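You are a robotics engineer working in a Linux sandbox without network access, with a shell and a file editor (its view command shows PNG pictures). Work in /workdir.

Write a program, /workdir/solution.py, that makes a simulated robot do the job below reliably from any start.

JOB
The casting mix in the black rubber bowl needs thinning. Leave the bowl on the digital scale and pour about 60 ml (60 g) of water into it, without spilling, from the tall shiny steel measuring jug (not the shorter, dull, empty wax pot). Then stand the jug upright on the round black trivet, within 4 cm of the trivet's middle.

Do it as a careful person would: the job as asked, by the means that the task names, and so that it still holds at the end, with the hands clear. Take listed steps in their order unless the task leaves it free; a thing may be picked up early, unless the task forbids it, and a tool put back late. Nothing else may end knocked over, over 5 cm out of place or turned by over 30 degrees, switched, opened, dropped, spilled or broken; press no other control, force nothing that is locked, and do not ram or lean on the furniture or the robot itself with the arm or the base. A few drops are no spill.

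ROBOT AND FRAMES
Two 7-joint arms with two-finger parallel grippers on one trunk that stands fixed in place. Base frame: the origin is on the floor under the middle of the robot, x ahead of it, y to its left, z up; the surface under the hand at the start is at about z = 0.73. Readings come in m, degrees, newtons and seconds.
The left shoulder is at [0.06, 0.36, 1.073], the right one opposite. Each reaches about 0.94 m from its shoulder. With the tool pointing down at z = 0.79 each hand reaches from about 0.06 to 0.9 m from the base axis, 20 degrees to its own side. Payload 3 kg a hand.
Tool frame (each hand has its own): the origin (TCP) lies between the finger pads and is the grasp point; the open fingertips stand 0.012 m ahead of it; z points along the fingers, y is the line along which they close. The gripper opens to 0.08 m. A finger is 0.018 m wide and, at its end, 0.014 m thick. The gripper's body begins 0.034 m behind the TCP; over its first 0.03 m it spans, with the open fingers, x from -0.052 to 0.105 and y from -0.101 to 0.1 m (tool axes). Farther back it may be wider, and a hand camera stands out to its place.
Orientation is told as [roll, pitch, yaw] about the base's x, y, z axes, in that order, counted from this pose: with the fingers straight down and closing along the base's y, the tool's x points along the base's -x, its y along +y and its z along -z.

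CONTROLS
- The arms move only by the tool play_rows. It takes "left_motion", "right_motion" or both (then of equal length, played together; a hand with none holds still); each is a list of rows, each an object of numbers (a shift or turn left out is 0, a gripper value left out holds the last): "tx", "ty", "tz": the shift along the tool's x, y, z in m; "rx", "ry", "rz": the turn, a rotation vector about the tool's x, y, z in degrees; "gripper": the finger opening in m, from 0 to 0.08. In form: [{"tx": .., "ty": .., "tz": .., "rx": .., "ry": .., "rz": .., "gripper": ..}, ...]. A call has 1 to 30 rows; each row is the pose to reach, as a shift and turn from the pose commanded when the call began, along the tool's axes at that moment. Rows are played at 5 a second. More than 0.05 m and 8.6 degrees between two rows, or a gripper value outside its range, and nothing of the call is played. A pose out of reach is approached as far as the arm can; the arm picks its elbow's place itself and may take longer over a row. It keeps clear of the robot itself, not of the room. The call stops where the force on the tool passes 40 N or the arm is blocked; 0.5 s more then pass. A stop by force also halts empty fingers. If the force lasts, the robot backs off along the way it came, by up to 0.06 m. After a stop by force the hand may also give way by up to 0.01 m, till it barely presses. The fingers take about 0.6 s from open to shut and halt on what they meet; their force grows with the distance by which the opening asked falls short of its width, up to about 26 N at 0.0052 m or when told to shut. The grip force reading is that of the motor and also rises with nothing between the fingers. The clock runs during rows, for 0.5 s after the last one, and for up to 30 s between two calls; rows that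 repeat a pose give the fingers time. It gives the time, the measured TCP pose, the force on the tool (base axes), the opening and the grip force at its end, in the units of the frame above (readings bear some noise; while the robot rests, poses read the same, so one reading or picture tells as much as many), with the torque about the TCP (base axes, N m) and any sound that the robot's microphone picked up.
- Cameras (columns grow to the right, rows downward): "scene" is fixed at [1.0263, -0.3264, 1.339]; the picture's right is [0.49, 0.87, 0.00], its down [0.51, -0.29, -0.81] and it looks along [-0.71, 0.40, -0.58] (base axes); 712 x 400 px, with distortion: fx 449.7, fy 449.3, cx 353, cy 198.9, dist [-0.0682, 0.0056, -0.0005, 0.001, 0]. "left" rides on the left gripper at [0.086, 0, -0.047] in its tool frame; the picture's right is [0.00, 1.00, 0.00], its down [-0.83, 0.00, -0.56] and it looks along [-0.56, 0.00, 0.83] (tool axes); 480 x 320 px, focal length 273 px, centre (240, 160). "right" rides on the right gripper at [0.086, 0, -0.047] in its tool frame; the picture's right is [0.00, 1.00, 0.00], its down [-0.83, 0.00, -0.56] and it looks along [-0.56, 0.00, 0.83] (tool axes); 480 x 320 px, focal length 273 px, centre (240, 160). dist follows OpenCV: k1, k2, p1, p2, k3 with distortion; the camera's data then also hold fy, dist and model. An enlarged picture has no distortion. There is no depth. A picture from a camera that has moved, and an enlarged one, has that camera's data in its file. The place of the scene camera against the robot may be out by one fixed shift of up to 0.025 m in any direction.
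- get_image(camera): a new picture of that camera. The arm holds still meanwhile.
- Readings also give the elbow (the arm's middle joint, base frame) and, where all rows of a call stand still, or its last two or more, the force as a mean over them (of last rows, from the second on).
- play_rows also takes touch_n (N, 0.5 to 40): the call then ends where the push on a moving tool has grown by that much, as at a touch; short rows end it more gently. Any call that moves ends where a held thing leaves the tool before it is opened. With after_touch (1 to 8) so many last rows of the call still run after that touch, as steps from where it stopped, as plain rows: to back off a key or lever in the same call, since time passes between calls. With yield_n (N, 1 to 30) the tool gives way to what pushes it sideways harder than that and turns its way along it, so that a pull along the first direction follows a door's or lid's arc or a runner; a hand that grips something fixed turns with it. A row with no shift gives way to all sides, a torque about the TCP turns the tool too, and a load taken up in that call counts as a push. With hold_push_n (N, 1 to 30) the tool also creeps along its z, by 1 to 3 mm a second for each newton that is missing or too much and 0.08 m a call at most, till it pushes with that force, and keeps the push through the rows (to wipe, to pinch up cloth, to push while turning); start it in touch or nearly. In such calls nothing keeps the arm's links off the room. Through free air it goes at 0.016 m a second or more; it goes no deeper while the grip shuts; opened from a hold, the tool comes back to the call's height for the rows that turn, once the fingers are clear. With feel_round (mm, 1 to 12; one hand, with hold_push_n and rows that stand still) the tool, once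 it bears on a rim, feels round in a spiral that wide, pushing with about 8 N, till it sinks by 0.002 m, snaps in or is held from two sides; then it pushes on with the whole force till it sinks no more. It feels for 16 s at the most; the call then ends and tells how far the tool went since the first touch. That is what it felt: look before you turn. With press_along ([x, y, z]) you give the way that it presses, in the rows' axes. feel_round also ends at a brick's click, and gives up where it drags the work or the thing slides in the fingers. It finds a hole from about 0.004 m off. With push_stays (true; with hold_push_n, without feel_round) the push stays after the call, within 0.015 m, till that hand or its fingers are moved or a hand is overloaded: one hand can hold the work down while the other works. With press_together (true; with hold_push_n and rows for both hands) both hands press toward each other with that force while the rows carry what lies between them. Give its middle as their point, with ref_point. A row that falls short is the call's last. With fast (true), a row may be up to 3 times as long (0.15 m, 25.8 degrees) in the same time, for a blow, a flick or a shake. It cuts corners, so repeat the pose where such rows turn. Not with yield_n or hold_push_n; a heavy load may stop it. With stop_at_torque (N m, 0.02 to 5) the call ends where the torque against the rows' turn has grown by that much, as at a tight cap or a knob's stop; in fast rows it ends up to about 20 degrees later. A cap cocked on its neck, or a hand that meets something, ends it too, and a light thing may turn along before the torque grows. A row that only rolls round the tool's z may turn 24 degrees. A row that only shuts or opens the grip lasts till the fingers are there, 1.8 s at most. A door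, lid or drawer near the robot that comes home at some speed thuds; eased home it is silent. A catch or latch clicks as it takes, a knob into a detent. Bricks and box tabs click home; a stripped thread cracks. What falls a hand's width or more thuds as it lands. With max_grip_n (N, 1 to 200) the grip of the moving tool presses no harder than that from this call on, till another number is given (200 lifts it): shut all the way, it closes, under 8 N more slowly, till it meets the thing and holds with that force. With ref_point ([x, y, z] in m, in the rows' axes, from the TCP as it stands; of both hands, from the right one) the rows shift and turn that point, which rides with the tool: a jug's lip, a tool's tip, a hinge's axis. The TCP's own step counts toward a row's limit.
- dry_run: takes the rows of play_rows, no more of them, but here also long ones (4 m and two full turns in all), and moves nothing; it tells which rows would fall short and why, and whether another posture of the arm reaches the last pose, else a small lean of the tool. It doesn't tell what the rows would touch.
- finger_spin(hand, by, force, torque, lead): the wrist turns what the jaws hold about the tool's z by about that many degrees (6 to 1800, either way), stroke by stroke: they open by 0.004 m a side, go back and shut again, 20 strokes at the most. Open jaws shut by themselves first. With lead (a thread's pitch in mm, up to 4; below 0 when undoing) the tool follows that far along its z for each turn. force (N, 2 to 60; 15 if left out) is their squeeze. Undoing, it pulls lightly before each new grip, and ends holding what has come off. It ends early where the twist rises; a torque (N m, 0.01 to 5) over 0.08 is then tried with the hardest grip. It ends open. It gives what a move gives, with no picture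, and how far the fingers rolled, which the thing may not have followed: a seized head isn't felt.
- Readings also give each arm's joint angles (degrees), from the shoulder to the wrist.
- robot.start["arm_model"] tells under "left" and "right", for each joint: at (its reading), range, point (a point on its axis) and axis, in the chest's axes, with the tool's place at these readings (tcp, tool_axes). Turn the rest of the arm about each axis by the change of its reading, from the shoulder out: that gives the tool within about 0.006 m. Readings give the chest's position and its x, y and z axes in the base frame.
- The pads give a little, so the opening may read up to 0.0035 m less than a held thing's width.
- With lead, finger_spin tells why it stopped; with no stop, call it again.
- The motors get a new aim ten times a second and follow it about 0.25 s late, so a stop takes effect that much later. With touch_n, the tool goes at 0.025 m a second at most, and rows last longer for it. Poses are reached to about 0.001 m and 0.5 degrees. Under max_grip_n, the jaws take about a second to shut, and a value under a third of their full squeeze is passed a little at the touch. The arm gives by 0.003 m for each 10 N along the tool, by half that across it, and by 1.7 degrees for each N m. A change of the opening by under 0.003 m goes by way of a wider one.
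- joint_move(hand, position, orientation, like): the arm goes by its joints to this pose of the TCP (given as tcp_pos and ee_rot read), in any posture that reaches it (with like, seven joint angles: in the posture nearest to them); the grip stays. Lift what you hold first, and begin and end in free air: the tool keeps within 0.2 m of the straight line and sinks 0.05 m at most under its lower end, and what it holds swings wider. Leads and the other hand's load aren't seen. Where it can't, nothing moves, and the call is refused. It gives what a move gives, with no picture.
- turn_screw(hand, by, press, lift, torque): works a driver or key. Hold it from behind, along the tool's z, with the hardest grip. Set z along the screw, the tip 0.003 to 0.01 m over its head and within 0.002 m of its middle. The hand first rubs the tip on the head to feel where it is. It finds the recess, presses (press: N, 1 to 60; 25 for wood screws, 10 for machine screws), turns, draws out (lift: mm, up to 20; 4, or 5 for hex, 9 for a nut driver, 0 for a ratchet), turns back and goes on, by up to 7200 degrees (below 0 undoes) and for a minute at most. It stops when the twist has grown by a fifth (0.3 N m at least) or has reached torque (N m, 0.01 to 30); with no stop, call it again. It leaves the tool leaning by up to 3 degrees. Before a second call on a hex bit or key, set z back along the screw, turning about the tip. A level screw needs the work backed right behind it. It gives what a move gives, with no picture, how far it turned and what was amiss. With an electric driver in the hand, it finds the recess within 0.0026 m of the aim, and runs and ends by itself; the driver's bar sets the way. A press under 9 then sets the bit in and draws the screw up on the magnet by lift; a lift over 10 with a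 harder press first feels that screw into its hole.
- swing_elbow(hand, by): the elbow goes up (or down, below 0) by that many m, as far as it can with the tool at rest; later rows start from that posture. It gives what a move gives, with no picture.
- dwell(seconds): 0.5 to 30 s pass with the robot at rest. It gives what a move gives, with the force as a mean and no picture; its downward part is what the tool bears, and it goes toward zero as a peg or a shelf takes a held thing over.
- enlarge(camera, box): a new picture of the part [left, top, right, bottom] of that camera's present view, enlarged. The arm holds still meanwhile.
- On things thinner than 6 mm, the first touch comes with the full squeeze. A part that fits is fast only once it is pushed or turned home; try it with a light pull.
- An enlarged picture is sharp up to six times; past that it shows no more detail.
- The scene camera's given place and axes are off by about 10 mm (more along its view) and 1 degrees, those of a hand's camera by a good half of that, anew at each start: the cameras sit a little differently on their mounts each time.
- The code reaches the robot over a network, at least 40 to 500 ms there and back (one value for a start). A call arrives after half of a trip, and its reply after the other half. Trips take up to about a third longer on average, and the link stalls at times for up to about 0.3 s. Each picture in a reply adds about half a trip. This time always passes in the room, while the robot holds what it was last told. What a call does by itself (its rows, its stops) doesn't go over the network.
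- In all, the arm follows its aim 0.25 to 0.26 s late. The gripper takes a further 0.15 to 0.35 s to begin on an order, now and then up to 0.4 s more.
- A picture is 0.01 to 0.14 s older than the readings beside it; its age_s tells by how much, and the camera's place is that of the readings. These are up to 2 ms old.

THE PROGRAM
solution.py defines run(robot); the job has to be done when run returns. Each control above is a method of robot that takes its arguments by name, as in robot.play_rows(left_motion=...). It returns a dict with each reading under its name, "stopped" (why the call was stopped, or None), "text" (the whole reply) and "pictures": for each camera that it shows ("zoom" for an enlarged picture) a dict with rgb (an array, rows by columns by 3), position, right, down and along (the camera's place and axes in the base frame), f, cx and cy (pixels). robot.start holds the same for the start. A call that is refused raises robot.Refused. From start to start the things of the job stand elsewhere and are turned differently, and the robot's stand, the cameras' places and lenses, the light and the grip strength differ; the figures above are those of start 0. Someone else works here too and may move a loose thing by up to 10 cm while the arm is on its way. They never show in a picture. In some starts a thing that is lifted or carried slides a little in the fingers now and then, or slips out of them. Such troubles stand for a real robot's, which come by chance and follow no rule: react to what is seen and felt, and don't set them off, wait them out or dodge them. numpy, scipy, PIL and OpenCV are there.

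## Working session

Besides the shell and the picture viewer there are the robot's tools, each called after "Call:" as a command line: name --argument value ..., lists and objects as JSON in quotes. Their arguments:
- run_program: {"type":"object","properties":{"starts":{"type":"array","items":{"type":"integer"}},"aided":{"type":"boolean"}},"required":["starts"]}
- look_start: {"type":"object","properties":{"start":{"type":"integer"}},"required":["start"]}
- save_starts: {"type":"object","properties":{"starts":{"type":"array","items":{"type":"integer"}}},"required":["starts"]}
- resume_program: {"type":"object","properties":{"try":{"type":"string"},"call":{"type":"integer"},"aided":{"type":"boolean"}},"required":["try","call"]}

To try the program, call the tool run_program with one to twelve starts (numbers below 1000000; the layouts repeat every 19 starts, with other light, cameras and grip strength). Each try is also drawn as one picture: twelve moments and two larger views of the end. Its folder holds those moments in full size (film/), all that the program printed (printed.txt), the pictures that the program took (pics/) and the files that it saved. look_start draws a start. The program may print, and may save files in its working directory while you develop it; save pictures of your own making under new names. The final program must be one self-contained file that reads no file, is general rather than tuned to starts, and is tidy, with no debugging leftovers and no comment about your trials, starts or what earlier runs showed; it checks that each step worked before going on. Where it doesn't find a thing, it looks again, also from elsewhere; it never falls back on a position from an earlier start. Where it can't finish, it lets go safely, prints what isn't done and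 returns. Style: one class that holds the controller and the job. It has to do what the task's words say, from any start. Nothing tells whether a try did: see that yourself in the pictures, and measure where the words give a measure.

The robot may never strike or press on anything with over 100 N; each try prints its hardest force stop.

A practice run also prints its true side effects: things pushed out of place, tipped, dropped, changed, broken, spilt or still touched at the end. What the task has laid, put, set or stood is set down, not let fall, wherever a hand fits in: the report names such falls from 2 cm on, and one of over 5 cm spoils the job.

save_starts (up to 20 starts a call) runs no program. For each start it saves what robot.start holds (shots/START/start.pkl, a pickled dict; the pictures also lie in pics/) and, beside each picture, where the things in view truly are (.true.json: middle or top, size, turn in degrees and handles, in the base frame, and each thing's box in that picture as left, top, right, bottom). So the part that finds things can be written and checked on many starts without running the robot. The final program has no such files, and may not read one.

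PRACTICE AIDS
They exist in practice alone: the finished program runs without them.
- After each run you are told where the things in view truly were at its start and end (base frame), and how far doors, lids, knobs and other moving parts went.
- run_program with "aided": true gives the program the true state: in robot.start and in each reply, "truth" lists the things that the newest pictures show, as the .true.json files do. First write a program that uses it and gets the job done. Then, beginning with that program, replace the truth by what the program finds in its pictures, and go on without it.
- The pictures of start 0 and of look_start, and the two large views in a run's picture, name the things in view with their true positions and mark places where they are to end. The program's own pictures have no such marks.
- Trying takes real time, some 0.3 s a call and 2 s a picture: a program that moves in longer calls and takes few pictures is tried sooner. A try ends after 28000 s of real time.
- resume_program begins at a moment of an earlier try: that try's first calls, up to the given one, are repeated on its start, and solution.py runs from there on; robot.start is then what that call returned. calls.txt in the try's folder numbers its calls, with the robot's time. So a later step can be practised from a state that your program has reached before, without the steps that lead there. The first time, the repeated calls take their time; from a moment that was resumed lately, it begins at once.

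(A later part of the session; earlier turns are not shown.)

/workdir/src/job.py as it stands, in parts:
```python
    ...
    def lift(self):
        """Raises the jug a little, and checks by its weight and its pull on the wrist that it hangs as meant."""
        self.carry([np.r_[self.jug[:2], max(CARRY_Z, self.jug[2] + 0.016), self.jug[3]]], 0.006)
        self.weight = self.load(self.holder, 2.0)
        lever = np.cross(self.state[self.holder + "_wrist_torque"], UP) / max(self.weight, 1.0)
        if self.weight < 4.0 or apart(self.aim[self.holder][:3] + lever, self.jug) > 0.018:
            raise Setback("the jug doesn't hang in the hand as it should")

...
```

```bash
cd /workdir; cat src/vision.py src/display.py src/dev.py build.sh
```

```text
# ---------------------------------------------------------------------- finding things in pictures

# Points on a thing's edges, from the middle of its rim, their outward normals, and how surely the
# inner side is the darker one.
Outline = namedtuple("Outline", "points normals dark_inside")
# A thing as fitted in one picture: its rim's [x, y, z, heading], the share of its outline that lies
# on edges, and for those points their index in the outline and their pixels.
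Sighting = namedtuple("Sighting", "shot name rim quality index pixels")


def ring_outline(radius, dark_inside):
    outward = heading(np.arange(0.0, 360.0, 5.0))
    return Outline(radius * outward, outward, np.full(len(outward), dark_inside))


def jug_outline():
    """The jug's mouth, drawn out to the spout along x, and the two edges of its handle's top."""
    angles = np.r_[np.arange(3.0, 36.0, 3.0), np.arange(37.5, 180.0, 5.0)]

    def mouth(degrees):
        spout = np.clip(1.0 - degrees / 42.0, 0.0, None) ** 2.4
        return (JUG_RIM_R + (JUG_TIP_R - JUG_RIM_R) * spout)[:, None] * heading(degrees)

    normals = np.cross(mouth(angles + 0.5) - mouth(angles - 0.5), UP)
    strap = np.array([[-reach, 0.0095, -0.016] for reach in np.arange(0.055, 0.082, 0.003)])
    points = np.r_[mouth(angles), strap]
    normals = np.r_[normals / np.linalg.norm(normals, axis=1)[:, None], np.tile([0.0, 1.0, 0.0], (len(strap), 1))]
    dark = 0.35 * (np.arange(len(points)) < len(angles))
    mirror = [1.0, -1.0, 1.0]
    return Outline(np.r_[points, points * mirror], np.r_[normals, normals * mirror], np.r_[dark, dark])


OUTLINES = {"bowl": ring_outline(BOWL_R, 0.35), "trivet": ring_outline(TRIVET_R, 0.7), "jug": jug_outline()}
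RIM_Z = {"bowl": BOWL_Z, "trivet": (TABLE_Z + TRIVET_Z) / 2, "jug": TABLE_Z + JUG_HEIGHT}
EDGE_SCATTER = {"bowl": 0.003, "trivet": 0.008, "jug": 0.003}
FACINGS = {"bowl": [0.0], "trivet": [0.0], "jug": np.arange(0.0, 360.0, 10.0)}
# Rings round a thing's axis (height over its rim, inner and outer radius) and how much darker than
# the table they are (least and most, as logarithms).
SHADES = {"bowl": [(-0.055, 0.0, 0.035, -1.0, 0.35), (-0.055, 0.056, 0.068, 0.9, 9.0)],
          "trivet": [(0.0, 0.0, 0.035, 0.45, 1.3), (0.0, 0.035, 0.064, 0.45, 1.3)],
          "jug": [(0.0, 0.0, 0.042, 0.1, 0.95)]}


def placed(name, rim, scale=1.0):
    axes = turn(0, 0, rim[3])
    return rim[:3] + scale * OUTLINES[name].points @ axes.T, OUTLINES[name].normals @ axes.T


def level_grid(middle, rows, columns, cell):
    x, y = np.mgrid[-rows:rows + 1, -columns:columns + 1] * cell
    return np.asarray(middle[:3], float) + np.stack([x, y, np.zeros_like(x)], -1)


def peaks(score, count, spacing):
    score, found = score.copy(), []
    for _ in range(count):
        row, column = np.unravel_index(np.argmax(score), score.shape)
        found.append((row, column))
        score[max(0, row - spacing):row + spacing + 1, max(0, column - spacing):column + spacing + 1] = -np.inf
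    return found


def log_colours(rgb, blur):
    return np.log(cv2.GaussianBlur(np.asarray(rgb, np.float32), (0, 0), blur) + 12.0)


def new_shot(picture, hand, opening, mount):
    """A hand camera's picture, made ready for measuring, with what the fingers cover masked."""
    rgb = np.ascontiguousarray(picture["rgb"], np.uint8)
    tint = log_colours(rgb, 1.2)
    tint -= tint.mean(2, keepdims=True)
    shot = SimpleNamespace(
        hand=hand, rgb=rgb, focal=picture["f"], middle=np.array([picture["cx"], picture["cy"]], float),
        given_position=np.array(picture["position"], float),
        given_axes=np.array([picture["right"], picture["down"], picture["along"]], float).T,
        level=np.log(cv2.cvtColor(rgb, cv2.COLOR_RGB2GRAY).astype(np.float32) + 12.0),
        colour=np.linalg.norm(tint - np.median(tint, (0, 1)), axis=2), in_view=np.ones(rgb.shape[:2], np.float32))
    remount(shot, mount)
    tool_axes = shot.given_axes @ turn(0, 0, 90).T @ turn(0, 90 - CAMERA_DIP, 0)
    for side in (1, -1):
        for rear, front, thick in ((-0.012, 0.018, 0.024), (-0.034, -0.012, 0.04)):
            finger = [[x, side * (opening / 2 + y), z] for x in (-0.014, 0.014) for y in (-0.006, thick) for z in (rear, front)]
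            hide(shot, shot.given_position + (np.array(finger) - CAMERA_AT) @ tool_axes.T)
    shot.table_level = np.percentile(shot.level[shot.in_view > 0], 65)
    return shot


def remount(shot, mount):
    """Corrects the camera's given place by a shift and a turn in its own axes."""
    shot.position = shot.given_position + shot.given_axes @ mount[:3]
    shot.axes = shot.given_axes @ Rotation.from_rotvec(mount[3:]).as_matrix()


def project(shot, points):
    local = (points - shot.position) @ shot.axes
    return shot.middle + shot.focal * local[..., :2] / np.maximum(local[..., 2:], 1e-3)


def on_plane(shot, pixels, height):
    """Where the rays through these pixels come down to this height."""
    rays = np.c_[(pixels - shot.middle) / shot.focal, np.ones(len(pixels))] @ shot.axes.T
    return shot.position + rays * ((height - shot.position[2]) / np.minimum(rays[:, 2], -1e-3))[:, None]


def hide(shot, corners):
    """Masks what the convex body with these corners covers."""
    hull = cv2.convexHull(np.clip(project(shot, corners), -5000, 5000).astype(np.int32))
    cv2.fillConvexPoly(shot.in_view, hull, 0.0)


def hide_jug(shot, jug):
    around = heading(np.arange(0.0, 360.0, 15.0))
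    body = np.r_[(JUG_FOOT_R + 0.003) * around, (JUG_RIM_R + 0.004) * around + JUG_HEIGHT * UP, [[JUG_TIP_R, 0, JUG_HEIGHT]]]
    bar = np.array([[x, y, z] for x in (-0.096, -0.084) for y in (-0.013, 0.013) for z in (0.026, 0.124)])
    strap = np.array([[x, y, z] for x in (-0.096, -0.045) for y in (-0.013, 0.013) for z in (0.116, 0.124)])
    for part in (body, bar, strap):
        hide(shot, jug[:3] + part @ turn(0, 0, jug[3]).T)


def sample(shot, image, points, border=cv2.BORDER_REPLICATE):
    pixels = project(shot, points).astype(np.float32)
    return cv2.remap(image, pixels[..., 0], pixels[..., 1], cv2.INTER_LINEAR, borderMode=border)


def sees(shot, points):
    return sample(shot, shot.in_view, points, cv2.BORDER_CONSTANT) > 0.99


def pixel_size(shot, point):
    return float(np.linalg.norm(point[:3] - shot.position) / shot.focal)


def edges_on(shot, grid, cell):
    """The picture's edges laid on a level grid: vectors to the brighter side, of length near 1 where they are clear."""
    source = cv2.GaussianBlur(shot.level, (0, 0), max(0.1, 0.5 * cell / pixel_size(shot, grid.mean((0, 1)))))
    slope = np.gradient(cv2.GaussianBlur(sample(shot, source, grid), (0, 0), 0.7), cell)
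    return slope / np.sqrt(slope[0] ** 2 + slope[1] ** 2 + 9.0 ** 2) * sees(shot, grid)


def fit_scores(shot, name, grid, cell, facings, scales=(1.0,)):
    """For each point of a level grid: how well the thing fits with its rim's middle there, and facing which way."""
    outline = OUTLINES[name]
    half = int(1.06 * np.abs(outline.points).max() / cell) + 2

    def spread(image, weights):
        return cv2.filter2D(image.astype(np.float32), -1, weights.astype(np.float32), borderType=cv2.BORDER_CONSTANT)

    layers = {}
    for height in set(outline.points[:, 2]):
        ex, ey = edges_on(shot, grid + height * UP, cell)
        layers[height] = (ex * ex - ey * ey, ex * ey, ex, ey)
    best, best_facing = np.full(grid.shape[:2], -np.inf), np.zeros(grid.shape[:2])
    for facing, scale in ((facing, scale) for facing in facings for scale in scales):
        points, normals = placed(name, np.r_[0, 0, 0, facing], scale)
        cells = tuple(np.rint(points[:, :2] / cell).astype(int).T + half)
        nx, ny = normals[:, :2].T
        wanted = ((nx * nx - ny * ny) / 2, 2 * nx * ny, outline.dark_inside * nx, outline.dark_inside * ny)
        score = 0.0
        for height, images in layers.items():
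            for image, weights in zip(images, wanted):
                kernel = np.zeros((2 * half + 1, 2 * half + 1))
                np.add.at(kernel, cells, weights * (outline.points[:, 2] == height) / len(points))
                score = score + (spread(image, kernel) if kernel.any() else 0.0)
        best_facing[score > best] = facing
        best = np.maximum(best, score)

    reach = np.hypot(*np.mgrid[-half:half + 1, -half:half + 1]) * cell
    for height, inner, outer, least, most in SHADES[name]:
        band, layer = (reach >= inner) & (reach < outer), grid + height * UP
        seen = sees(shot, layer)
        count = np.maximum(spread(seen, band), 1.0)
        darkness, colour = (spread(sample(shot, image, layer) * seen, band) / count
                            for image in (shot.table_level - shot.level, shot.colour))
        unlike = np.abs(darkness - np.clip(darkness, least, most)) + 4.0 * np.maximum(colour - 0.13, 0.0)
        best -= unlike * np.minimum(5.0 * count / band.sum(), 1.0)
    return best, best_facing


def find(shot, name, guess, slack, facings=None):
    """The best Sighting of the thing with its rim's middle within slack of the guess."""
    cell = 0.0015
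    steps, margin = int(slack / cell), int(0.09 / cell)
    grid = level_grid(guess, steps + margin, steps + margin, cell)
    scores = fit_scores(shot, name, grid, cell, FACINGS[name] if facings is None else facings, (0.975, 1.025))
    grid, score, facing = (array[margin:-margin, margin:-margin] for array in (grid, *scores))
    least = max(0.08, 0.55 * score.max())
    sightings = [refine(shot, name, np.r_[grid[at], facing[at]]) for at in peaks(score, 4, 6) if score[at] > least]
    return max(sightings, key=lambda seen: seen.quality, default=Sighting(shot, name, guess, 0.0, None, None))


def refine(shot, name, rim):
    """Draws the outline on to the edges next to it."""
    dark_inside = OUTLINES[name].dark_inside[:, None]
    pixel = pixel_size(shot, rim)
    smooth = cv2.GaussianBlur(shot.level, (0, 0), max(0.8, 0.0005 / pixel))
    unit, scale = max(pixel, 0.0008), 1.0
    stiffness = np.diag([1e-3, 1e-3, 1e-4, 0.002])
    for width in (3.5, 2.5, 1.5, 1.5):
        points, normals = placed(name, rim, scale)
        offsets = np.linspace(-width - 1, width + 1, 33) * unit
        probes = points[:, None] + offsets[None, :, None] * normals[:, None]
        seen = sees(shot, probes).all(1)
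        if seen.mean() < 0.25:
            return Sighting(shot, name, rim, 0.0, None, None)
        sideways = np.cross(normals, UP)[:, None] * unit
        profile = np.mean([sample(shot, smooth, probes + k * sideways) for k in (-1, 0, 1)], axis=0)
        slope = np.gradient(profile, axis=1) * unit / (offsets[1] - offsets[0])
        strength = np.maximum(slope, -slope * (1 - dark_inside))
        pick = np.argmax(strength * np.exp(-0.5 * (offsets / (width * unit)) ** 2), axis=1)
        shift, trust = offsets[pick], seen * np.clip(strength[np.arange(len(pick)), pick] / 0.03, 0, 1)
        arms = points - rim[:3]
        design = np.c_[normals[:, :2], np.cross(arms, normals)[:, 2], (arms * normals).sum(1)]
        step = np.zeros(4)
        for _ in range(5):
            weight = trust / (1 + ((shift - design @ step) / (0.7 * unit)) ** 2)
            step = np.linalg.solve(design.T @ (design * weight[:, None]) + stiffness,
                                   design.T @ (weight * shift) + stiffness @ [0, 0, 0, 1 - scale])
        rim, scale = rim + [step[0], step[1], 0.0, np.degrees(step[2])], scale * (1 + step[3])
    met = trust * (np.abs(offsets[np.argmax(strength, axis=1)] - design @ step) < unit)
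    index = np.flatnonzero(met > 0.5)
    quality = float(met.sum() / max(seen.sum(), 0.45 * len(seen)))
    return Sighting(shot, name, rim, quality, index, project(shot, points + shift[:, None] * normals)[index])


def adjust(groups):
    """Fits the hand cameras' mounts to groups of sightings, each group of one thing standing still.

    Gives the mounts and the last group's rim, or None where that group's sightings disagree.
    """
    spread = np.tile([0.004, 0.004, 0.008, 0.01, 0.01, 0.01], len(HANDS))
    first = np.array([group[-1].rim for group in groups])

    def unpack(values):
        mounts = dict(zip(HANDS, (values[:len(spread)] * spread).reshape(-1, 6)))
        shifts = values[len(spread):].reshape(-1, 3)
        return mounts, first + np.c_[0.01 * shifts[:, :2], np.zeros(len(first)), 5.0 * shifts[:, 2]]

    def misses(seen, mounts, rim):
        remount(seen.shot, mounts[seen.shot.hand])
        points, normals = (array[seen.index] for array in placed(seen.name, rim))
        return ((on_plane(seen.shot, seen.pixels, points[:, 2]) - points) * normals).sum(1) / EDGE_SCATTER[seen.name]

    def residuals(values):
        mounts, rims = unpack(values)
        parts = [misses(seen, mounts, rim) for group, rim in zip(groups, rims) for seen in group]
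        return np.concatenate([values[:len(spread)], 0.01 * values[len(spread):], *parts])

    mounts, rims = unpack(least_squares(residuals, np.zeros(len(spread) + 3 * len(groups)), max_nfev=8).x)
    worst = max(np.sqrt(np.mean(misses(seen, mounts, rims[-1]) ** 2)) for seen in groups[-1])
    return (mounts, rims[-1]) if worst < 0.55 else None


# ---------------------------------------------------------------------- reading the scale

# The scale's display, laid out on a 400 x 160 raster: the weight's digits and their seven bars.
DISPLAY_SIZE = np.array([400, 160])
DIGIT_COLUMNS = (200.0, 239.8, 279.6, 319.3, 359.1)
BARS = dict(a=(1.2, 41), b=(13.8, 62), c=(12.4, 106), d=(-1.2, 128), e=(-13.8, 106), f=(-12.4, 62), g=(0, 84.5))
DIGITS = {"abcdef": "0", "bc": "1", "abdeg": "2", "abcdg": "3", "bcfg": "4", "acdfg": "5", "acdefg": "6",
          "abc": "7", "abcdefg": "8", "abcdfg": "9", "": " "}


def green_glow(rgb):
    colour = log_colours(rgb, 0.8)
    green = colour[..., 1] - np.maximum(colour[..., 0], colour[..., 2] - 0.15)
    return ((green > 0.25) & (colour[..., 1] > np.percentile(colour[..., 1], 60) - 0.3)).astype(np.uint8)


def straighten_display(rgb, up):
    """The display in an enlarged picture, cut out and set upright; up is the way to its top edge in the picture."""
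    border = max(cv2.findContours(green_glow(rgb), cv2.RETR_EXTERNAL, cv2.CHAIN_APPROX_NONE)[0], key=cv2.contourArea, default=None)
    if border is None or cv2.contourArea(border) < 1500:
        return None
    hull = cv2.convexHull(border)
    corners = cv2.approxPolyDP(hull, 0.03 * cv2.arcLength(hull, True), True)[:, 0].astype(float)
    if len(corners) != 4:
        return None
    border, lines = border[:, 0].astype(np.float32), []
    for a, b in zip(corners, np.roll(corners, -1, 0)):
        along, across = ((border - a) @ np.array([b - a, (b - a)[::-1] * [1, -1]]).T / np.sum((b - a) ** 2)).T
        near = (np.abs(along - 0.5) < 0.42) & (np.abs(across) * np.linalg.norm(b - a) < 5)
        if near.sum() < 10:
            return None
        dx, dy, x, y = cv2.fitLine(border[near], cv2.DIST_HUBER, 0, 0.01, 0.01)[:, 0]
        lines.append(np.cross([x, y, 1.0], [x + dx, y + dy, 1.0]))
    corners = np.cross(np.roll(lines, 1, 0), lines)
    corners = corners[:, :2] / corners[:, 2:]
    first = np.argmax((corners + np.roll(corners, -1, 0)) @ up)
    target = np.array([[0, 0], [1, 0], [1, 1], [0, 1]]) * DISPLAY_SIZE
    warp = cv2.getPerspectiveTransform(np.roll(corners, -first, 0).astype(np.float32), target.astype(np.float32))
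    return cv2.warpPerspective(np.ascontiguousarray(rgb[..., 1]), warp, tuple(map(int, DISPLAY_SIZE)), flags=cv2.INTER_CUBIC)


def read_display(face):
    """The grams on a straightened display, or None if any bar is in doubt."""
    face = face.astype(np.float32)
    ink = 1.0 - face / np.maximum(cv2.blur(cv2.dilate(cv2.blur(face, (3, 3)), np.ones((15, 15))), (9, 9)), 1.0)
    level_bars = cv2.dilate(cv2.blur(ink, (12, 3)), np.ones((7, 1)))
    upright_bars = cv2.dilate(cv2.blur(ink, (3, 24)), np.ones((1, 7)))
    bars = np.array([[(level_bars if name in "adg" else upright_bars)[int(y), int(column + x)]
                      for name, (x, y) in BARS.items()] for column in DIGIT_COLUMNS])
    dark, clear = np.percentile(bars, 85), np.percentile(bars, 10)
    share = (bars - clear) / max(dark - clear, 1e-6)
    if dark - clear < 0.08 or (np.abs(share - 0.45) < 0.12).any():
        return None
    text = "".join(DIGITS.get("".join(name for name, on in zip(BARS, digit > 0.45) if on), "?") for digit in share)
    return int(text) / 10 if text.lstrip().isdigit() else None




import pickle, sys, time as _time
_LOG=open('dev.txt','w')
def note(*a): print(*a,file=_LOG,flush=True)
class Spy:
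    def __init__(s,robot):
        s.r=robot; s.start=robot.start; s.Refused=robot.Refused; s.T={}; s.log=[]; s.job=None; s.rel=None; s.last=robot.start; s.n=0; s.see(robot.start,'start')
    def where(s):
        f=sys._getframe(2); names=[]
        while f:
            if f.f_code.co_name in ThinTheMix.__dict__ and f.f_code.co_name not in('run','play','move','shoot','work','bear'): names.append(f.f_code.co_name)
            f=f.f_back
        return '/'.join(names[::-1])
    def __getattr__(s,name):
        def call(**k):
            tag=s.where(); rep=getattr(s.r,name)(**k); s.n+=1; s.see(rep,tag)
            for n,c in rep.get('pictures',{}).items():
                h=k.get('camera',n); d={a:b for a,b in c.items() if a!='rgb'}
                d.update(png=cv2.imencode('.png',c['rgb'])[1],tag=tag.split('/')[-1]+':'+h,path=tag,zoom=n=='zoom',truth={a:dict(b) for a,b in s.T.items()},time=s.last['time'],opening=s.last.get(h+'_gripper_width'),mount=s.job.mount.get(h),jug=None if s.job.jug is None else s.job.jug.copy(),tcp={h:np.r_[s.last[h+'_tcp_pos'],s.last[h+'_ee_rot']] for h in HANDS}); s.log.append(d)
            return rep
        return call
    def see(s,rep,tag):
        if 'left_tcp_pos' in rep: s.last=rep
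        held=s.job and s.job.holder
        for x in rep.get('truth',[]):
            n=x['name']; o=s.T.get(n)
            if 'stick' in n or 'button' in n or 'mould' in n or n in('wax pellet jar','pigment bottle'): continue
            x['p']=np.array(x.get('centre',x.get('top')))
            if o is not None and np.linalg.norm((o['p']-x['p'])[:2])>0.006 and not (held and 'jug' in n):
                m=('MOVED',n,o['p'],x['p'],o['yaw'],x['yaw'],'at',tag,s.last['time'],{h:s.last[h+'_tcp_pos'] for h in HANDS}); note(*m); print(*m[:4],m[7])
            s.T[n]=x
        if held and 'left_tcp_pos' in rep and 'steel measuring jug' in s.T:
            q=np.r_[rep[held+'_tcp_pos'],rep[held+'_ee_rot']]; j=s.T['steel measuring jug']; rel=np.r_[(turn(*q[3:])@TOOL_DOWN).T@(j['p']-q[:3])*1000,j['tilt']-abs(q[3])]
            if s.rel is None or np.abs(rel-s.rel)[:3].max()>3 or 'tip' in tag or 'weigh' in tag: note(' rel',s.n,tag,rep['time'],rel.round(0),'w',rep[held+'_gripper_width'],rep[held+'_grasp_force'],'F',rep[held+'_contact_force'][2],'T',(np.array(rep[held+'_wrist_torque'])@turn(0,0,q[5])).round(3),'roll',q[3],'z',q[2]); s.rel=rel
        elif not held: s.rel=None
        if rep.get('stopped'): note('STOP',s.n,tag,rep['stopped'][:110])
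        for l in rep.get('text','').split('\n'):
            if 'sound' in l or 'hear' in l: note('SOUND',s.n,tag,l)
    def true(s,name):
        if name=='jug':
            j=s.T['steel measuring jug']; return np.r_[j['centre'][:2]-0.015*heading(j['yaw'])[:2],j['foot_top_z'][0],j['yaw']+180]
        return np.r_[s.T[{'bowl':'rubber mixing bowl','trivet':'trivet'}[name]]['p'],0]
_find=find
def find(shot,name,guess,slack,facings=None):
    f=_find(shot,name,guess,slack,facings); note('  find',name,shot.hand,'slack',slack,'q%.2f'%f.quality,f.rim.round(3)); return f
class Dev(ThinTheMix):
    def believe(s,earlier,group):
        ok=super().believe(earlier,group); n=group[0].name; e=''
        try: t=s.robot.true(n); e=((getattr(s,n)[:2]-t[:2])*1000).round(0), round(wrap(s.jug[3]-t[3])) if n=='jug' else ''
        except Exception: pass
        note('believe',s.robot.n,n,len(group),ok,'err',*e); return ok
for _m in ('plan_hold','touch_down','weigh','find_display','lift','look_at','resting_place'):
    def _w(s,*a,_m=_m,**k):
        r=getattr(ThinTheMix,_m)(s,*a,**k)
        if _m=='lift': note('lift',s.robot.n,s.state['time'],s.weight,'lever miss',((s.aim[s.holder][:3]+np.cross(s.state[s.holder+'_wrist_torque'],UP)/s.weight-s.jug[:3])[:2]*1000).round(0))
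        elif _m=='find_display': note(_m,r,None if s.display is None else round(bearing_of(s.display-s.bowl)))
        elif _m=='look_at': r or note('look_at failed',a)
        elif _m=='weigh': note(_m,s.robot.n,s.state['time'],r,'tilt',round(s.tilt+5,2))
        else: note(_m,s.robot.n,s.state['time'],np.round(r,4) if _m!='plan_hold' else r)
        return r
    setattr(Dev,_m,_w)
def run(robot):
    spy=Spy(robot); a=Dev(spy); spy.job=a
    try: a.run()
    finally:
        pickle.dump(spy.log,open('log.pkl','wb')); pickle.dump(dict(clutter=a.clutter,bowl=a.bowl,mount=a.mount),open('state.pkl','wb'))
#!/bin/bash
cd /workdir
cat src/head.py src/vision.py src/display.py src/motion.py src/job.py > final.py
if [ "$1" = dev ]; then cat final.py src/dev.py > solution.py; else cp final.py solution.py; fi
python -c "import ast;ast.parse(open('solution.py').read())" && wc -l solution.py
```

```bash
cd /workdir; cat > brief.sh <<'EOF'
#!/bin/bash
# brief.sh rundir... : the main events
for d in "$@"; do echo "=== $d"; grep -v -E "^  find|^ rel|^resting_place|^STOP.*touch_down" $d/dev.txt | cut -c1-170 | awk '/^weigh/{printf "[%s@%s] ",$4,$6; w=1; next} /^believe/{printf "%s:%s%s%s%s%s ",$3,$5,$7,$8,$9,$10; w=1; next} /^touch_down/{printf "td(%s) ",$4; w=1; next} /^lift/{printf "lift(%.2f %s%s%s) ",$4,$7,$8,$9; w=1; next} {if(w)print ""; w=0; print}'; echo; cat $d/printed.txt; done
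EOF
chmod +x brief.sh; ./brief.sh runs/008_start1[12]; ls runs/008_start11 runs/008_start11/film
```

```text
=== runs/008_start11
bowl:True[0.2.] 
find_display True -1
bowl:True[1.2.] trivet:True[1.2.] trivet:True[1.3.] jug:False jug:False jug:True[0.-1.]-1 jug:True[0.-1.]0 
plan_hold 36 45.0 ('left', Hold(bearing=0.0, radius=0.067, height=0.107, side=1, opening=0.062, width=0.047), array([ 6.52399118e-01,  5.10345336e-02,  7.30000000e-01, -6
jug:False[0.-1.]0 jug:False[0.-1.]0 jug:True[1.-1.]0 jug:True[1.-0.]-1 lift(8.45 [2.-4.]) td(-0.0006) jug:True[-0.-0.]0 
plan_hold 69 110.5 ('right', Hold(bearing=0.0, radius=0.067, height=0.107, side=1, opening=0.062, width=0.047), None)
jug:True[-0.-0.]0 lift(8.61 [2.-1.]) td(-0.0003) [247.6@5.0] lift(8.69 [1.-2.]) [248.9@49.98] [256.5@51.98] [282.7@53.77] [298.1@54.37] [303.8@54.2] [307.0@54.04] td(0.0005) lift(7.76 [2.3.]) td(0.0005) 
The scale shows 59.4 g of water added.
=== runs/008_start12
bowl:True[-1.1.] 
find_display True 0
bowl:True[-1.1.] trivet:True[-0.2.] trivet:True[-0.2.] jug:True[-0.-0.]0 jug:True[-0.-0.]0 
plan_hold 25 33.8 ('right', Hold(bearing=0.0, radius=0.067, height=0.107, side=1, opening=0.062, width=0.047), None)
jug:True[-0.-0.]0 lift(8.52 [1.1.]) td(-0.0003) [247.6@5.0] lift(8.67 [3.-2.]) [250.4@50.09] [264.2@52.09] [284.4@53.5] [299.2@54.12] [303.0@53.87] [308.0@54.07] td(-0.0006) lift(7.99 [3.-0.]) td(0.0001) 
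The scale shows 60.4 g of water added.
runs/008_start11:
calls.txt
dev.txt
film
film.png
log.pkl
pics
printed.txt
solution.py
state.pkl

runs/008_start11/film:
00_0s.png
01_18s.png
02_31s.png
03_51s.png
04_73s.png
05_92s.png
06_105s.png
07_129s.png
08_154s.png
09_186s.png
10_211s.png
11_248s.png
```

View /workdir/runs/008_start11/film.png

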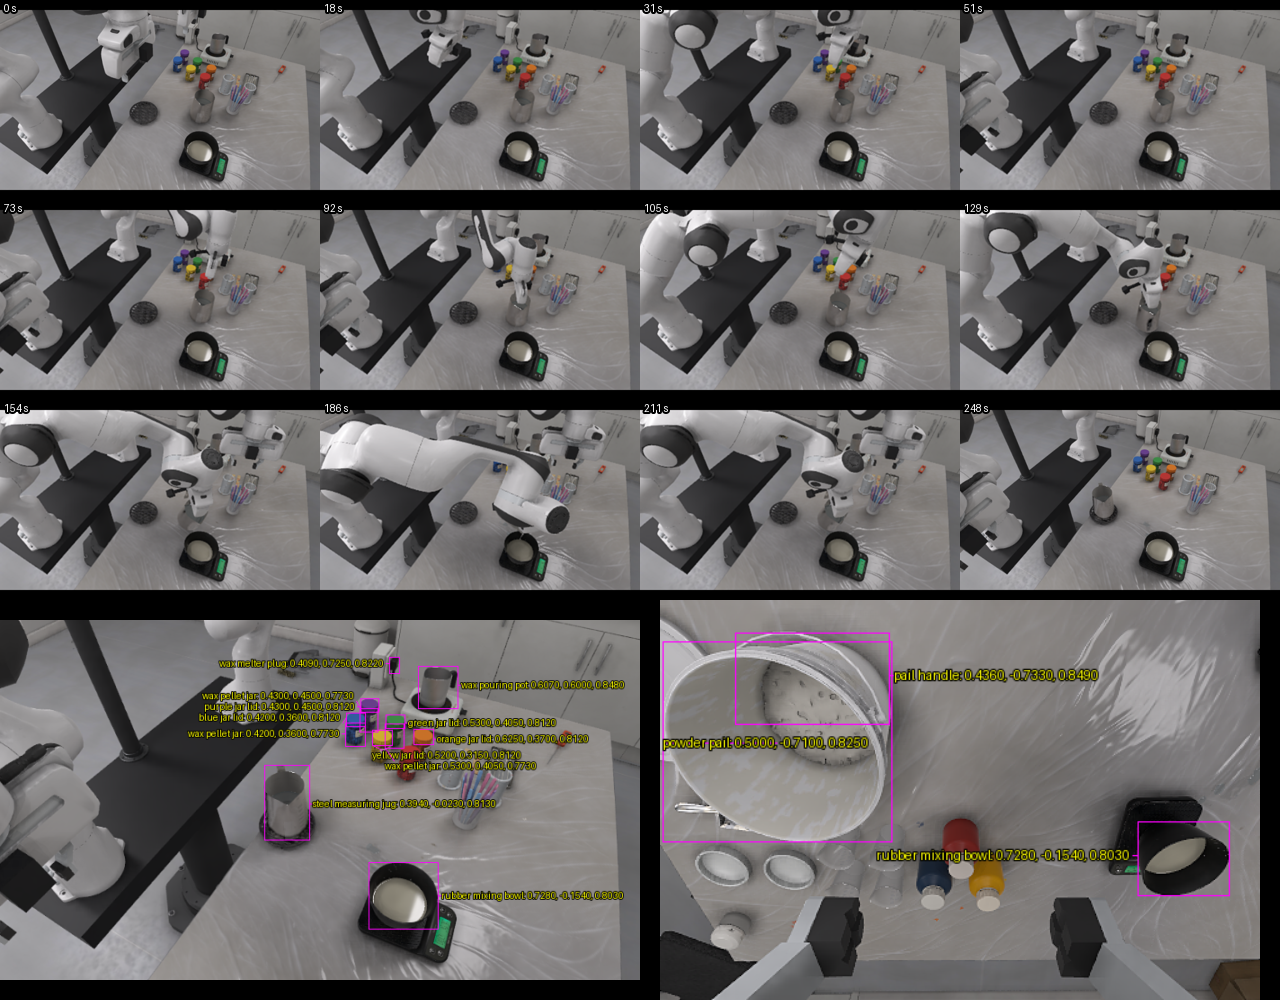

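```bash
cd /workdir; grep -E "find jug|believe.*jug" runs/008_start11/dev.txt | head -40; cat data.py mont.py t_vis.py | head -90
```

```text
  find jug right slack 0.11 q0.88 [6.64000e-01 8.10000e-02 8.68000e-01 2.74441e+02]
  find jug right slack 0.11 q0.62 [6.62000e-01 8.00000e-02 8.68000e-01 2.40182e+02]
believe 29 jug 2 False err
  find jug right slack 0.11 q0.94 [6.62000e-01 8.10000e-02 8.68000e-01 2.75104e+02]
believe 33 jug 2 False err
  find jug right slack 0.11 q0.95 [6.65000e-01 8.20000e-02 8.68000e-01 2.75508e+02]
believe 36 jug 2 True err [ 0. -1.] -1
  find jug left slack 0.03 q0.93 [6.65000e-01 8.40000e-02 8.68000e-01 2.76272e+02]
  find jug right slack 0.03 q0.98 [6.68000e-01 7.90000e-02 8.68000e-01 2.74921e+02]
believe 36 jug 4 True err [ 0. -1.] 0
  find jug left slack 0.11 q0.87 [6.62000e-01 8.10000e-02 8.68000e-01 2.75699e+02]
  find jug left slack 0.11 q0.64 [6.64000e-01 7.80000e-02 8.68000e-01 2.28991e+02]
believe 43 jug 2 False err [ 0. -1.] 0
  find jug left slack 0.11 q0.94 [6.63000e-01 7.90000e-02 8.68000e-01 2.75462e+02]
believe 46 jug 2 False err [ 0. -1.] 0
  find jug left slack 0.11 q0.83 [6.63000e-01 8.20000e-02 8.68000e-01 2.76629e+02]
believe 49 jug 2 True err [ 1. -1.] 0
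  find jug left slack 0.012 q0.82 [6.65000e-01 8.10000e-02 8.68000e-01 2.74774e+02]
believe 51 jug 3 True err [ 1. -0.] -1
  find jug right slack 0.11 q0.95 [6.5200e-01 5.1000e-02 8.6800e-01 2.9625e+02]
  find jug right slack 0.11 q0.85 [6.51000e-01 5.10000e-02 8.68000e-01 2.96539e+02]
believe 69 jug 2 True err [-0. -0.] 0
  find jug right slack 0.012 q0.79 [6.50000e-01 5.10000e-02 8.68000e-01 2.95395e+02]
believe 71 jug 3 True err [-0. -0.] 0
  find jug right slack 0.03 q0.87 [ 4.0300e-01 -3.6000e-02  8.8200e-01 -5.3888e+01]
import pickle,cv2,numpy as np,glob
np.set_printoptions(suppress=True,linewidth=170,precision=3)
def logs(pat):
    for d in sorted(glob.glob('runs/'+pat)):
        try: L=pickle.load(open(d+'/log.pkl','rb'))
        except Exception: continue
        for c in L: c['rgb']=cv2.imdecode(c['png'],1); c['run']=d[5:]
        yield d[5:],L
def bgr(c,label=None):
    im=c['rgb'][:,:,::-1].copy()
    cv2.putText(im,label or c['run']+' '+c['tag'],(4,16),0,0.55,(0,0,255),1); return im
import sys,cv2,numpy as np
def mont(files,out,cols=3,w=480,label=True):
    ims=[]
    for f in files:
        im=cv2.imread(f) if isinstance(f,str) else f
        im=cv2.resize(im,(w,int(im.shape[0]*w/im.shape[1])),interpolation=cv2.INTER_AREA if im.shape[1]>w else cv2.INTER_CUBIC)
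        if label and isinstance(f,str): cv2.putText(im,f.split('/')[-1][:-4] if 'runs/' not in f else f.split('/')[1]+' '+f.split('/')[-1][:-4],(4,14),0,0.45,(0,0,255),1)
        ims.append(im)
    h=max(i.shape[0] for i in ims)
    ims=[cv2.copyMakeBorder(i,0,h-i.shape[0],0,0,0) for i in ims]
    while len(ims)%cols: ims.append(np.zeros_like(ims[0]))
    cv2.imwrite(out,np.vstack([np.hstack(ims[k:k+cols]) for k in range(0,len(ims),cols)]))
if __name__=='__main__':
    mont(sys.argv[4:],sys.argv[1],int(sys.argv[2]),int(sys.argv[3]))
from data import *
import time,sys
exec(open('src/head.py').read()+open('src/vision.py').read())
def truth(c):
    T=c['truth']; j=T['steel measuring jug']
    return {'jug':np.r_[j['centre'][:2]-0.015*heading(j['yaw'])[:2],j['foot_top_z'][1],j['yaw']+180],'bowl':np.r_[T['rubber mixing bowl']['p'][:2],BOWL_Z,0],'trivet':np.r_[T['trivet']['p'][:2],RIM_Z['trivet'],0]}
def shot(c,mount=np.zeros(6)):
    return new_shot(c,c['tag'].split(':')[1],c.get('opening',0.062 if c['tag'][:4] in('hove','low:','afte') else 0.047 if c['tag'][:4] in ('over','held') else 0.08),mount)
def draw(im,s,f):
    p,_=placed(f.name,f.rim)
    for u in project(s,p): cv2.circle(im,(int(u[0]*16),int(u[1]*16)),8,(0,255,0) if f.quality>0.6 else (0,0,255),-1,cv2.LINE_AA,4)
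    if f.pixels is not None:
        for u in f.pixels: cv2.circle(im,(int(u[0]*16),int(u[1]*16)),8,(0,255,255),-1,cv2.LINE_AA,4)
```

Call:
run_program --starts '[13,14,15,16,17,18]' --aided true

```text
start 13: the program ran to its end; ended at 198 s after 109 calls; force stops 0; side effects: none; picture: runs/009_start13/film.png
truly, at the start (base frame, m): steel measuring jug middle [0.65, 0.026, 0.799], turned 166.0 degrees; rubber mixing bowl middle [0.678, -0.154, 0.803], turned 92.0 degrees; trivet top [0.386, 0.153, 0.744], turned 129.0 degrees; red jar lid middle [0.565, 0.28, 0.812], turned 70.0 degrees; orange jar lid middle [0.575, 0.37, 0.812], turned 82.0 degrees; yellow jar lid middle [0.47, 0.315, 0.812], turned 65.0 degrees; stirring stick middle [0.729, 0.194, 0.804], turned -110.0 degrees; stirring stick middle [0.738, 0.207, 0.804], turned -142.0 degrees; stirring stick middle [0.728, 0.181, 0.804], turned -81.0 degrees; stirring stick middle [0.751, 0.212, 0.804], turned -172.0 degrees; stirring stick middle [0.733, 0.168, 0.804], turned -52.0 degrees; stirring stick middle [0.765, 0.211, 0.804], turned 159.0 degrees; wax pellet jar middle [0.565, 0.28, 0.773], turned 70.0 degrees; stirring stick middle [0.745, 0.159, 0.804], turned -22.0 degrees; stirring stick middle [0.776, 0.203, 0.804], turned 130.0 degrees; pillar candle mould middle [0.685, 0.31, 0.78], turned 90.0 degrees
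truly, at the end (base frame, m): steel measuring jug middle [0.376, 0.164, 0.813], turned 137.0 degrees; rubber mixing bowl middle [0.678, -0.154, 0.803], turned 92.0 degrees; wax pouring pot middle [0.557, 0.6, 0.848], turned 55.0 degrees; purple jar lid middle [0.38, 0.45, 0.812], turned 80.0 degrees; green jar lid middle [0.48, 0.405, 0.812], turned 90.0 degrees; pail handle middle [0.386, -0.733, 0.849], turned to 122.0 degrees (shut 122.0, open 0.0); blue jar lid middle [0.37, 0.36, 0.812], turned 75.0 degrees; powder pail middle [0.45, -0.71, 0.825], turned 110.0 degrees; wax melter plug middle [0.359, 0.725, 0.822], turned 90.0 degrees; wax pellet jar middle [0.38, 0.45, 0.773], turned 80.0 degrees; yellow jar lid middle [0.47, 0.315, 0.812], turned 65.0 degrees; orange jar lid middle [0.575, 0.37, 0.812], turned 82.0 degrees; wax pellet jar middle [0.48, 0.405, 0.773], turned 90.0 degrees; red pigment cap middle [0.695, -0.515, 0.825], turned 125.0 degrees; wax melter middle [0.555, 0.585, 0.764], turned 90.0 degrees; wax pellet jar middle [0.37, 0.36, 0.773], turned 75.0 degrees
truly, parts that move: unit button slides from 0 (shut) to 1 (open) mm: -0 at the start, -0 to -0 on the way, -0 at the end; power button slides from 0 (shut) to 1 (open) mm: -0 at the start, -0 to -0 on the way, -0 at the end; timer button slides from 0 (shut) to 1 (open) mm: -0 at the start, -0 to -0 on the way, -0 at the end; tare button slides from 0 (shut) to 1 (open) mm: -0 at the start, -0 to -0 on the way, -0 at the end; pail handle turns from 122 (shut) to 0 (open) degrees: 122 at the start, 122 to 122 on the way, 122 at the end
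Starting afresh: the jug no longer hangs in the hand.
The scale shows 59.6 g of water added.

start 14: the program ran to its end; ended at 177 s after 101 calls; force stops 0; side effects: none; picture: runs/009_start14/film.png
truly, at the start (base frame, m): steel measuring jug middle [0.499, 0.128, 0.799], turned 98.0 degrees; rubber mixing bowl middle [0.678, -0.154, 0.803], turned 92.0 degrees; trivet top [0.358, -0.262, 0.744], turned 99.0 degrees; stirring stick middle [0.733, 0.168, 0.804], turned -52.0 degrees; stirring stick middle [0.728, 0.181, 0.804], turned -81.0 degrees; stirring stick middle [0.745, 0.159, 0.804], turned -22.0 degrees; stirring stick middle [0.729, 0.194, 0.804], turned -110.0 degrees; stirring stick middle [0.759, 0.157, 0.804], turned 7.0 degrees; stirring stick middle [0.738, 0.207, 0.804], turned -142.0 degrees; stirring stick middle [0.772, 0.162, 0.804], turned 37.0 degrees; stirring stick middle [0.751, 0.212, 0.804], turned -172.0 degrees; stirring stick middle [0.781, 0.175, 0.804], turned 69.0 degrees; stirring stick middle [0.765, 0.211, 0.804], turned 159.0 degrees; stirring stick middle [0.782, 0.189, 0.804], turned 99.0 degrees; stirring stick middle [0.776, 0.203, 0.804], turned 130.0 degrees; red jar lid middle [0.565, 0.28, 0.812], turned 70.0 degrees
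truly, at the end (base frame, m): steel measuring jug middle [0.354, -0.249, 0.813], turned 114.0 degrees; rubber mixing bowl middle [0.678, -0.154, 0.803], turned 92.0 degrees; wax pouring pot middle [0.557, 0.6, 0.848], turned 55.0 degrees; purple jar lid middle [0.38, 0.45, 0.812], turned 80.0 degrees; green jar lid middle [0.48, 0.405, 0.812], turned 90.0 degrees; pail handle middle [0.386, -0.733, 0.849], turned to 122.0 degrees (shut 122.0, open 0.0); blue jar lid middle [0.37, 0.36, 0.812], turned 75.0 degrees; powder pail middle [0.45, -0.71, 0.825], turned 110.0 degrees; wax melter plug middle [0.359, 0.725, 0.822], turned 90.0 degrees; yellow jar lid middle [0.47, 0.315, 0.812], turned 65.0 degrees; wax pellet jar middle [0.38, 0.45, 0.773], turned 80.0 degrees; orange jar lid middle [0.575, 0.37, 0.812], turned 82.0 degrees; wax pellet jar middle [0.48, 0.405, 0.773], turned 90.0 degrees; wax melter middle [0.555, 0.585, 0.764], turned 90.0 degrees; red pigment cap middle [0.695, -0.515, 0.825], turned 125.0 degrees; wax pellet jar middle [0.37, 0.36, 0.773], turned 75.0 degrees
truly, parts that move: tare button slides from 0 (shut) to 1 (open) mm: -0 at the start, -0 to -0 on the way, -0 at the end; unit button slides from 0 (shut) to 1 (open) mm: -0 at the start, -0 to -0 on the way, -0 at the end; power button slides from 0 (shut) to 1 (open) mm: -0 at the start, -0 to -0 on the way, -0 at the end; timer button slides from 0 (shut) to 1 (open) mm: -0 at the start, -0 to -0 on the way, -0 at the end; pail handle turns from 122 (shut) to 0 (open) degrees: 122 at the start, 122 to 122 on the way, 122 at the end
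The scale shows 61.7 g of water added.

start 15: the program ran to its end; ended at 167 s after 96 calls; force stops 0; side effects: none; picture: runs/009_start15/film.png
truly, at the start (base frame, m): steel measuring jug middle [0.557, 0.221, 0.799], turned 173.0 degrees; rubber mixing bowl middle [0.628, -0.054, 0.803], turned 92.0 degrees; trivet top [0.382, 0.102, 0.744], turned -88.0 degrees; red jar lid middle [0.515, 0.38, 0.812], turned 70.0 degrees; orange jar lid middle [0.525, 0.47, 0.812], turned 82.0 degrees; yellow jar lid middle [0.42, 0.415, 0.812], turned 65.0 degrees; green jar lid middle [0.43, 0.505, 0.812], turned 90.0 degrees; stirring stick middle [0.688, 0.307, 0.804], turned -142.0 degrees; stirring stick middle [0.679, 0.295, 0.804], turned -110.0 degrees; stirring stick middle [0.701, 0.312, 0.804], turned -172.0 degrees; stirring stick middle [0.678, 0.281, 0.804], turned -81.0 degrees; stirring stick middle [0.715, 0.311, 0.804], turned 159.0 degrees; stirring stick middle [0.683, 0.268, 0.804], turned -52.0 degrees; wax pellet jar middle [0.515, 0.38, 0.773], turned 70.0 degrees; ribbed scale mat middle [0.626, -0.054, 0.758], turned 92.0 degrees; stirring stick middle [0.726, 0.303, 0.804], turned 130.0 degrees
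truly, at the end (base frame, m): steel measuring jug middle [0.371, 0.113, 0.813], turned 139.0 degrees; rubber mixing bowl middle [0.628, -0.054, 0.803], turned 92.0 degrees; pail handle middle [0.336, -0.633, 0.849], turned to 122.0 degrees (shut 122.0, open 0.0); green jar lid middle [0.43, 0.505, 0.812], turned 90.0 degrees; purple jar lid middle [0.33, 0.55, 0.812], turned 80.0 degrees; yellow jar lid middle [0.42, 0.415, 0.812], turned 65.0 degrees; blue jar lid middle [0.32, 0.46, 0.812], turned 75.0 degrees; orange jar lid middle [0.525, 0.47, 0.812], turned 82.0 degrees; powder pail middle [0.4, -0.61, 0.825], turned 110.0 degrees; wax pouring pot middle [0.507, 0.7, 0.848], turned 55.0 degrees; red jar lid middle [0.515, 0.38, 0.812], turned 70.0 degrees; wax pellet jar middle [0.43, 0.505, 0.773], turned 90.0 degrees; wax pellet jar middle [0.33, 0.55, 0.773], turned 80.0 degrees; wax pellet jar middle [0.42, 0.415, 0.773], turned 65.0 degrees; wax pellet jar middle [0.32, 0.46, 0.773], turned 75.0 degrees; wax pellet jar middle [0.525, 0.47, 0.773], turned 82.0 degrees
truly, parts that move: tare button slides from 0 (shut) to 1 (open) mm: -0 at the start, -0 to -0 on the way, -0 at the end; unit button slides from 0 (shut) to 1 (open) mm: -0 at the start, -0 to -0 on the way, -0 at the end; power button slides from 0 (shut) to 1 (open) mm: -0 at the start, -0 to -0 on the way, -0 at the end; timer button slides from 0 (shut) to 1 (open) mm: -0 at the start, -0 to -0 on the way, -0 at the end; pail handle turns from 122 (shut) to 0 (open) degrees: 122 at the start, 122 to 122 on the way, 122 at the end
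The scale shows 61.9 g of water added.

start 16: the program ran to its end; ended at 173 s after 89 calls; force stops 0; side effects: none; picture: runs/009_start16/film.png
truly, at the start (base frame, m): steel measuring jug middle [0.514, 0.029, 0.799], turned 99.0 degrees; rubber mixing bowl middle [0.628, -0.154, 0.803], turned 92.0 degrees; trivet top [0.331, -0.07, 0.744], turned -83.0 degrees; stirring stick middle [0.683, 0.168, 0.804], turned -52.0 degrees; stirring stick middle [0.695, 0.16, 0.804], turned -22.0 degrees; stirring stick middle [0.678, 0.181, 0.804], turned -81.0 degrees; stirring stick middle [0.679, 0.195, 0.804], turned -110.0 degrees; stirring stick middle [0.708, 0.157, 0.804], turned 7.0 degrees; stirring stick middle [0.722, 0.162, 0.804], turned 37.0 degrees; stirring stick middle [0.688, 0.207, 0.804], turned -142.0 degrees; stirring stick middle [0.701, 0.212, 0.804], turned -172.0 degrees; stirring stick middle [0.731, 0.175, 0.804], turned 69.0 degrees; stirring stick middle [0.715, 0.211, 0.804], turned 159.0 degrees; stirring stick middle [0.732, 0.19, 0.804], turned 99.0 degrees; stirring stick middle [0.726, 0.203, 0.804], turned 130.0 degrees; red pigment cap middle [0.645, -0.515, 0.825], turned 125.0 degrees
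truly, at the end (base frame, m): steel measuring jug middle [0.324, -0.059, 0.813], turned 130.0 degrees; rubber mixing bowl middle [0.628, -0.154, 0.803], turned 92.0 degrees; wax pouring pot middle [0.507, 0.6, 0.848], turned 55.0 degrees; purple jar lid middle [0.33, 0.45, 0.812], turned 80.0 degrees; green jar lid middle [0.43, 0.405, 0.812], turned 90.0 degrees; pail handle middle [0.336, -0.733, 0.849], turned to 122.0 degrees (shut 122.0, open 0.0); orange jar lid middle [0.525, 0.37, 0.812], turned 82.0 degrees; blue jar lid middle [0.32, 0.36, 0.812], turned 75.0 degrees; powder pail middle [0.4, -0.71, 0.825], turned 110.0 degrees; red pigment cap middle [0.645, -0.515, 0.825], turned 125.0 degrees; yellow jar lid middle [0.42, 0.315, 0.812], turned 65.0 degrees; wax melter plug middle [0.309, 0.725, 0.822], turned 90.0 degrees; wax melter middle [0.505, 0.585, 0.764], turned 90.0 degrees; wax pellet jar middle [0.33, 0.45, 0.773], turned 80.0 degrees; wax pellet jar middle [0.43, 0.405, 0.773], turned 90.0 degrees
truly, parts that move: tare button slides from 0 (shut) to 1 (open) mm: -0 at the start, -0 to -0 on the way, -0 at the end; unit button slides from 0 (shut) to 1 (open) mm: -0 at the start, -0 to -0 on the way, -0 at the end; power button slides from 0 (shut) to 1 (open) mm: -0 at the start, -0 to -0 on the way, -0 at the end; timer button slides from 0 (shut) to 1 (open) mm: -0 at the start, -0 to -0 on the way, -0 at the end; pail handle turns from 122 (shut) to 0 (open) degrees: 122 at the start, 122 to 122 on the way, 122 at the end
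The scale shows 60.3 g of water added.

start 17: the program ran to its end; ended at 158 s after 98 calls; force stops 0; side effects: none; picture: runs/009_start17/film.png
truly, at the start (base frame, m): steel measuring jug middle [0.409, 0.231, 0.799], turned 179.0 degrees; rubber mixing bowl middle [0.678, -0.054, 0.803], turned 92.0 degrees; trivet top [0.466, -0.089, 0.744], turned -35.0 degrees; red jar lid middle [0.565, 0.38, 0.812], turned 70.0 degrees; yellow jar lid middle [0.47, 0.415, 0.812], turned 65.0 degrees; red pigment cap middle [0.695, -0.415, 0.825], turned 125.0 degrees; yellow pigment cap middle [0.78, -0.365, 0.825], turned 100.0 degrees; orange jar lid middle [0.575, 0.47, 0.812], turned 82.0 degrees; blue jar lid middle [0.37, 0.46, 0.812], turned 75.0 degrees; green jar lid middle [0.48, 0.505, 0.812], turned 90.0 degrees; wax pellet jar middle [0.565, 0.38, 0.773], turned 70.0 degrees; blue pigment cap middle [0.775, -0.465, 0.825], turned 85.0 degrees; wax pellet jar middle [0.47, 0.415, 0.773], turned 65.0 degrees; pigment bottle middle [0.695, -0.415, 0.78], turned 125.0 degrees; stirring stick middle [0.728, 0.281, 0.804], turned -81.0 degrees; stirring stick middle [0.729, 0.295, 0.804], turned -110.0 degrees
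truly, at the end (base frame, m): steel measuring jug middle [0.458, -0.079, 0.813], turned 137.0 degrees; rubber mixing bowl middle [0.678, -0.054, 0.803], turned 92.0 degrees; trivet top [0.466, -0.089, 0.744], turned -35.0 degrees; pail handle middle [0.386, -0.633, 0.849], turned to 122.0 degrees (shut 122.0, open 0.0); blue jar lid middle [0.37, 0.46, 0.812], turned 75.0 degrees; powder pail middle [0.45, -0.61, 0.825], turned 110.0 degrees; wax pellet jar middle [0.37, 0.46, 0.773], turned 75.0 degrees
truly, parts that move: unit button slides from 0 (shut) to 1 (open) mm: -0 at the start, -0 to -0 on the way, -0 at the end; timer button slides from 0 (shut) to 1 (open) mm: -0 at the start, -0 to -0 on the way, -0 at the end; tare button slides from 0 (shut) to 1 (open) mm: -0 at the start, -0 to -0 on the way, -0 at the end; power button slides from 0 (shut) to 1 (open) mm: -0 at the start, -0 to -0 on the way, -0 at the end; pail handle turns from 122 (shut) to 0 (open) degrees: 122 at the start, 122 to 122 on the way, 122 at the end
The scale shows 60.8 g of water added.

start 18: the program ran to its end; ended at 169 s after 100 calls; force stops 0; side effects: none; picture: runs/009_start18/film.png
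truly, at the start (base frame, m): steel measuring jug middle [0.406, 0.124, 0.799], turned -75.0 degrees; rubber mixing bowl middle [0.628, -0.154, 0.803], turned 92.0 degrees; trivet top [0.31, -0.145, 0.744], turned -70.0 degrees; red jar lid middle [0.515, 0.28, 0.812], turned 70.0 degrees; stirring stick middle [0.678, 0.181, 0.804], turned -81.0 degrees; stirring stick middle [0.683, 0.168, 0.804], turned -52.0 degrees; stirring stick middle [0.679, 0.194, 0.804], turned -110.0 degrees; stirring stick middle [0.695, 0.159, 0.804], turned -22.0 degrees; stirring stick middle [0.688, 0.207, 0.804], turned -142.0 degrees; stirring stick middle [0.709, 0.157, 0.804], turned 7.0 degrees; stirring stick middle [0.701, 0.212, 0.804], turned -172.0 degrees; yellow jar lid middle [0.42, 0.315, 0.812], turned 65.0 degrees; stirring stick middle [0.722, 0.162, 0.804], turned 37.0 degrees; stirring stick middle [0.715, 0.211, 0.804], turned 159.0 degrees; stirring stick middle [0.731, 0.175, 0.804], turned 69.0 degrees; stirring stick middle [0.726, 0.203, 0.804], turned 130.0 degrees
truly, at the end (base frame, m): steel measuring jug middle [0.304, -0.136, 0.813], turned 130.0 degrees; rubber mixing bowl middle [0.628, -0.154, 0.803], turned 92.0 degrees; wax pouring pot middle [0.507, 0.6, 0.848], turned 55.0 degrees; purple jar lid middle [0.33, 0.45, 0.812], turned 80.0 degrees; green jar lid middle [0.43, 0.405, 0.812], turned 90.0 degrees; pail handle middle [0.336, -0.733, 0.849], turned to 122.0 degrees (shut 122.0, open 0.0); orange jar lid middle [0.525, 0.37, 0.812], turned 82.0 degrees; blue jar lid middle [0.32, 0.36, 0.812], turned 75.0 degrees; powder pail middle [0.4, -0.71, 0.825], turned 110.0 degrees; red pigment cap middle [0.645, -0.515, 0.825], turned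 125.0 degrees; yellow jar lid middle [0.42, 0.315, 0.812], turned 65.0 degrees; wax melter plug middle [0.309, 0.725, 0.822], turned 90.0 degrees; wax pellet jar middle [0.33, 0.45, 0.773], turned 80.0 degrees; wax melter middle [0.505, 0.585, 0.764], turned 90.0 degrees; wax pellet jar middle [0.43, 0.405, 0.773], turned 90.0 degrees
truly, parts that move: tare button slides from 0 (shut) to 1 (open) mm: -0 at the start, -0 to -0 on the way, -0 at the end; unit button slides from 0 (shut) to 1 (open) mm: -0 at the start, -0 to -0 on the way, -0 at the end; power button slides from 0 (shut) to 1 (open) mm: -0 at the start, -0 to -0 on the way, -0 at the end; timer button slides from 0 (shut) to 1 (open) mm: -0 at the start, -0 to -0 on the way, -0 at the end; pail handle turns from 122 (shut) to 0 (open) degrees: 122 at the start, 122 to 122 on the way, 122 at the end
The scale shows 60.9 g of water added.
```

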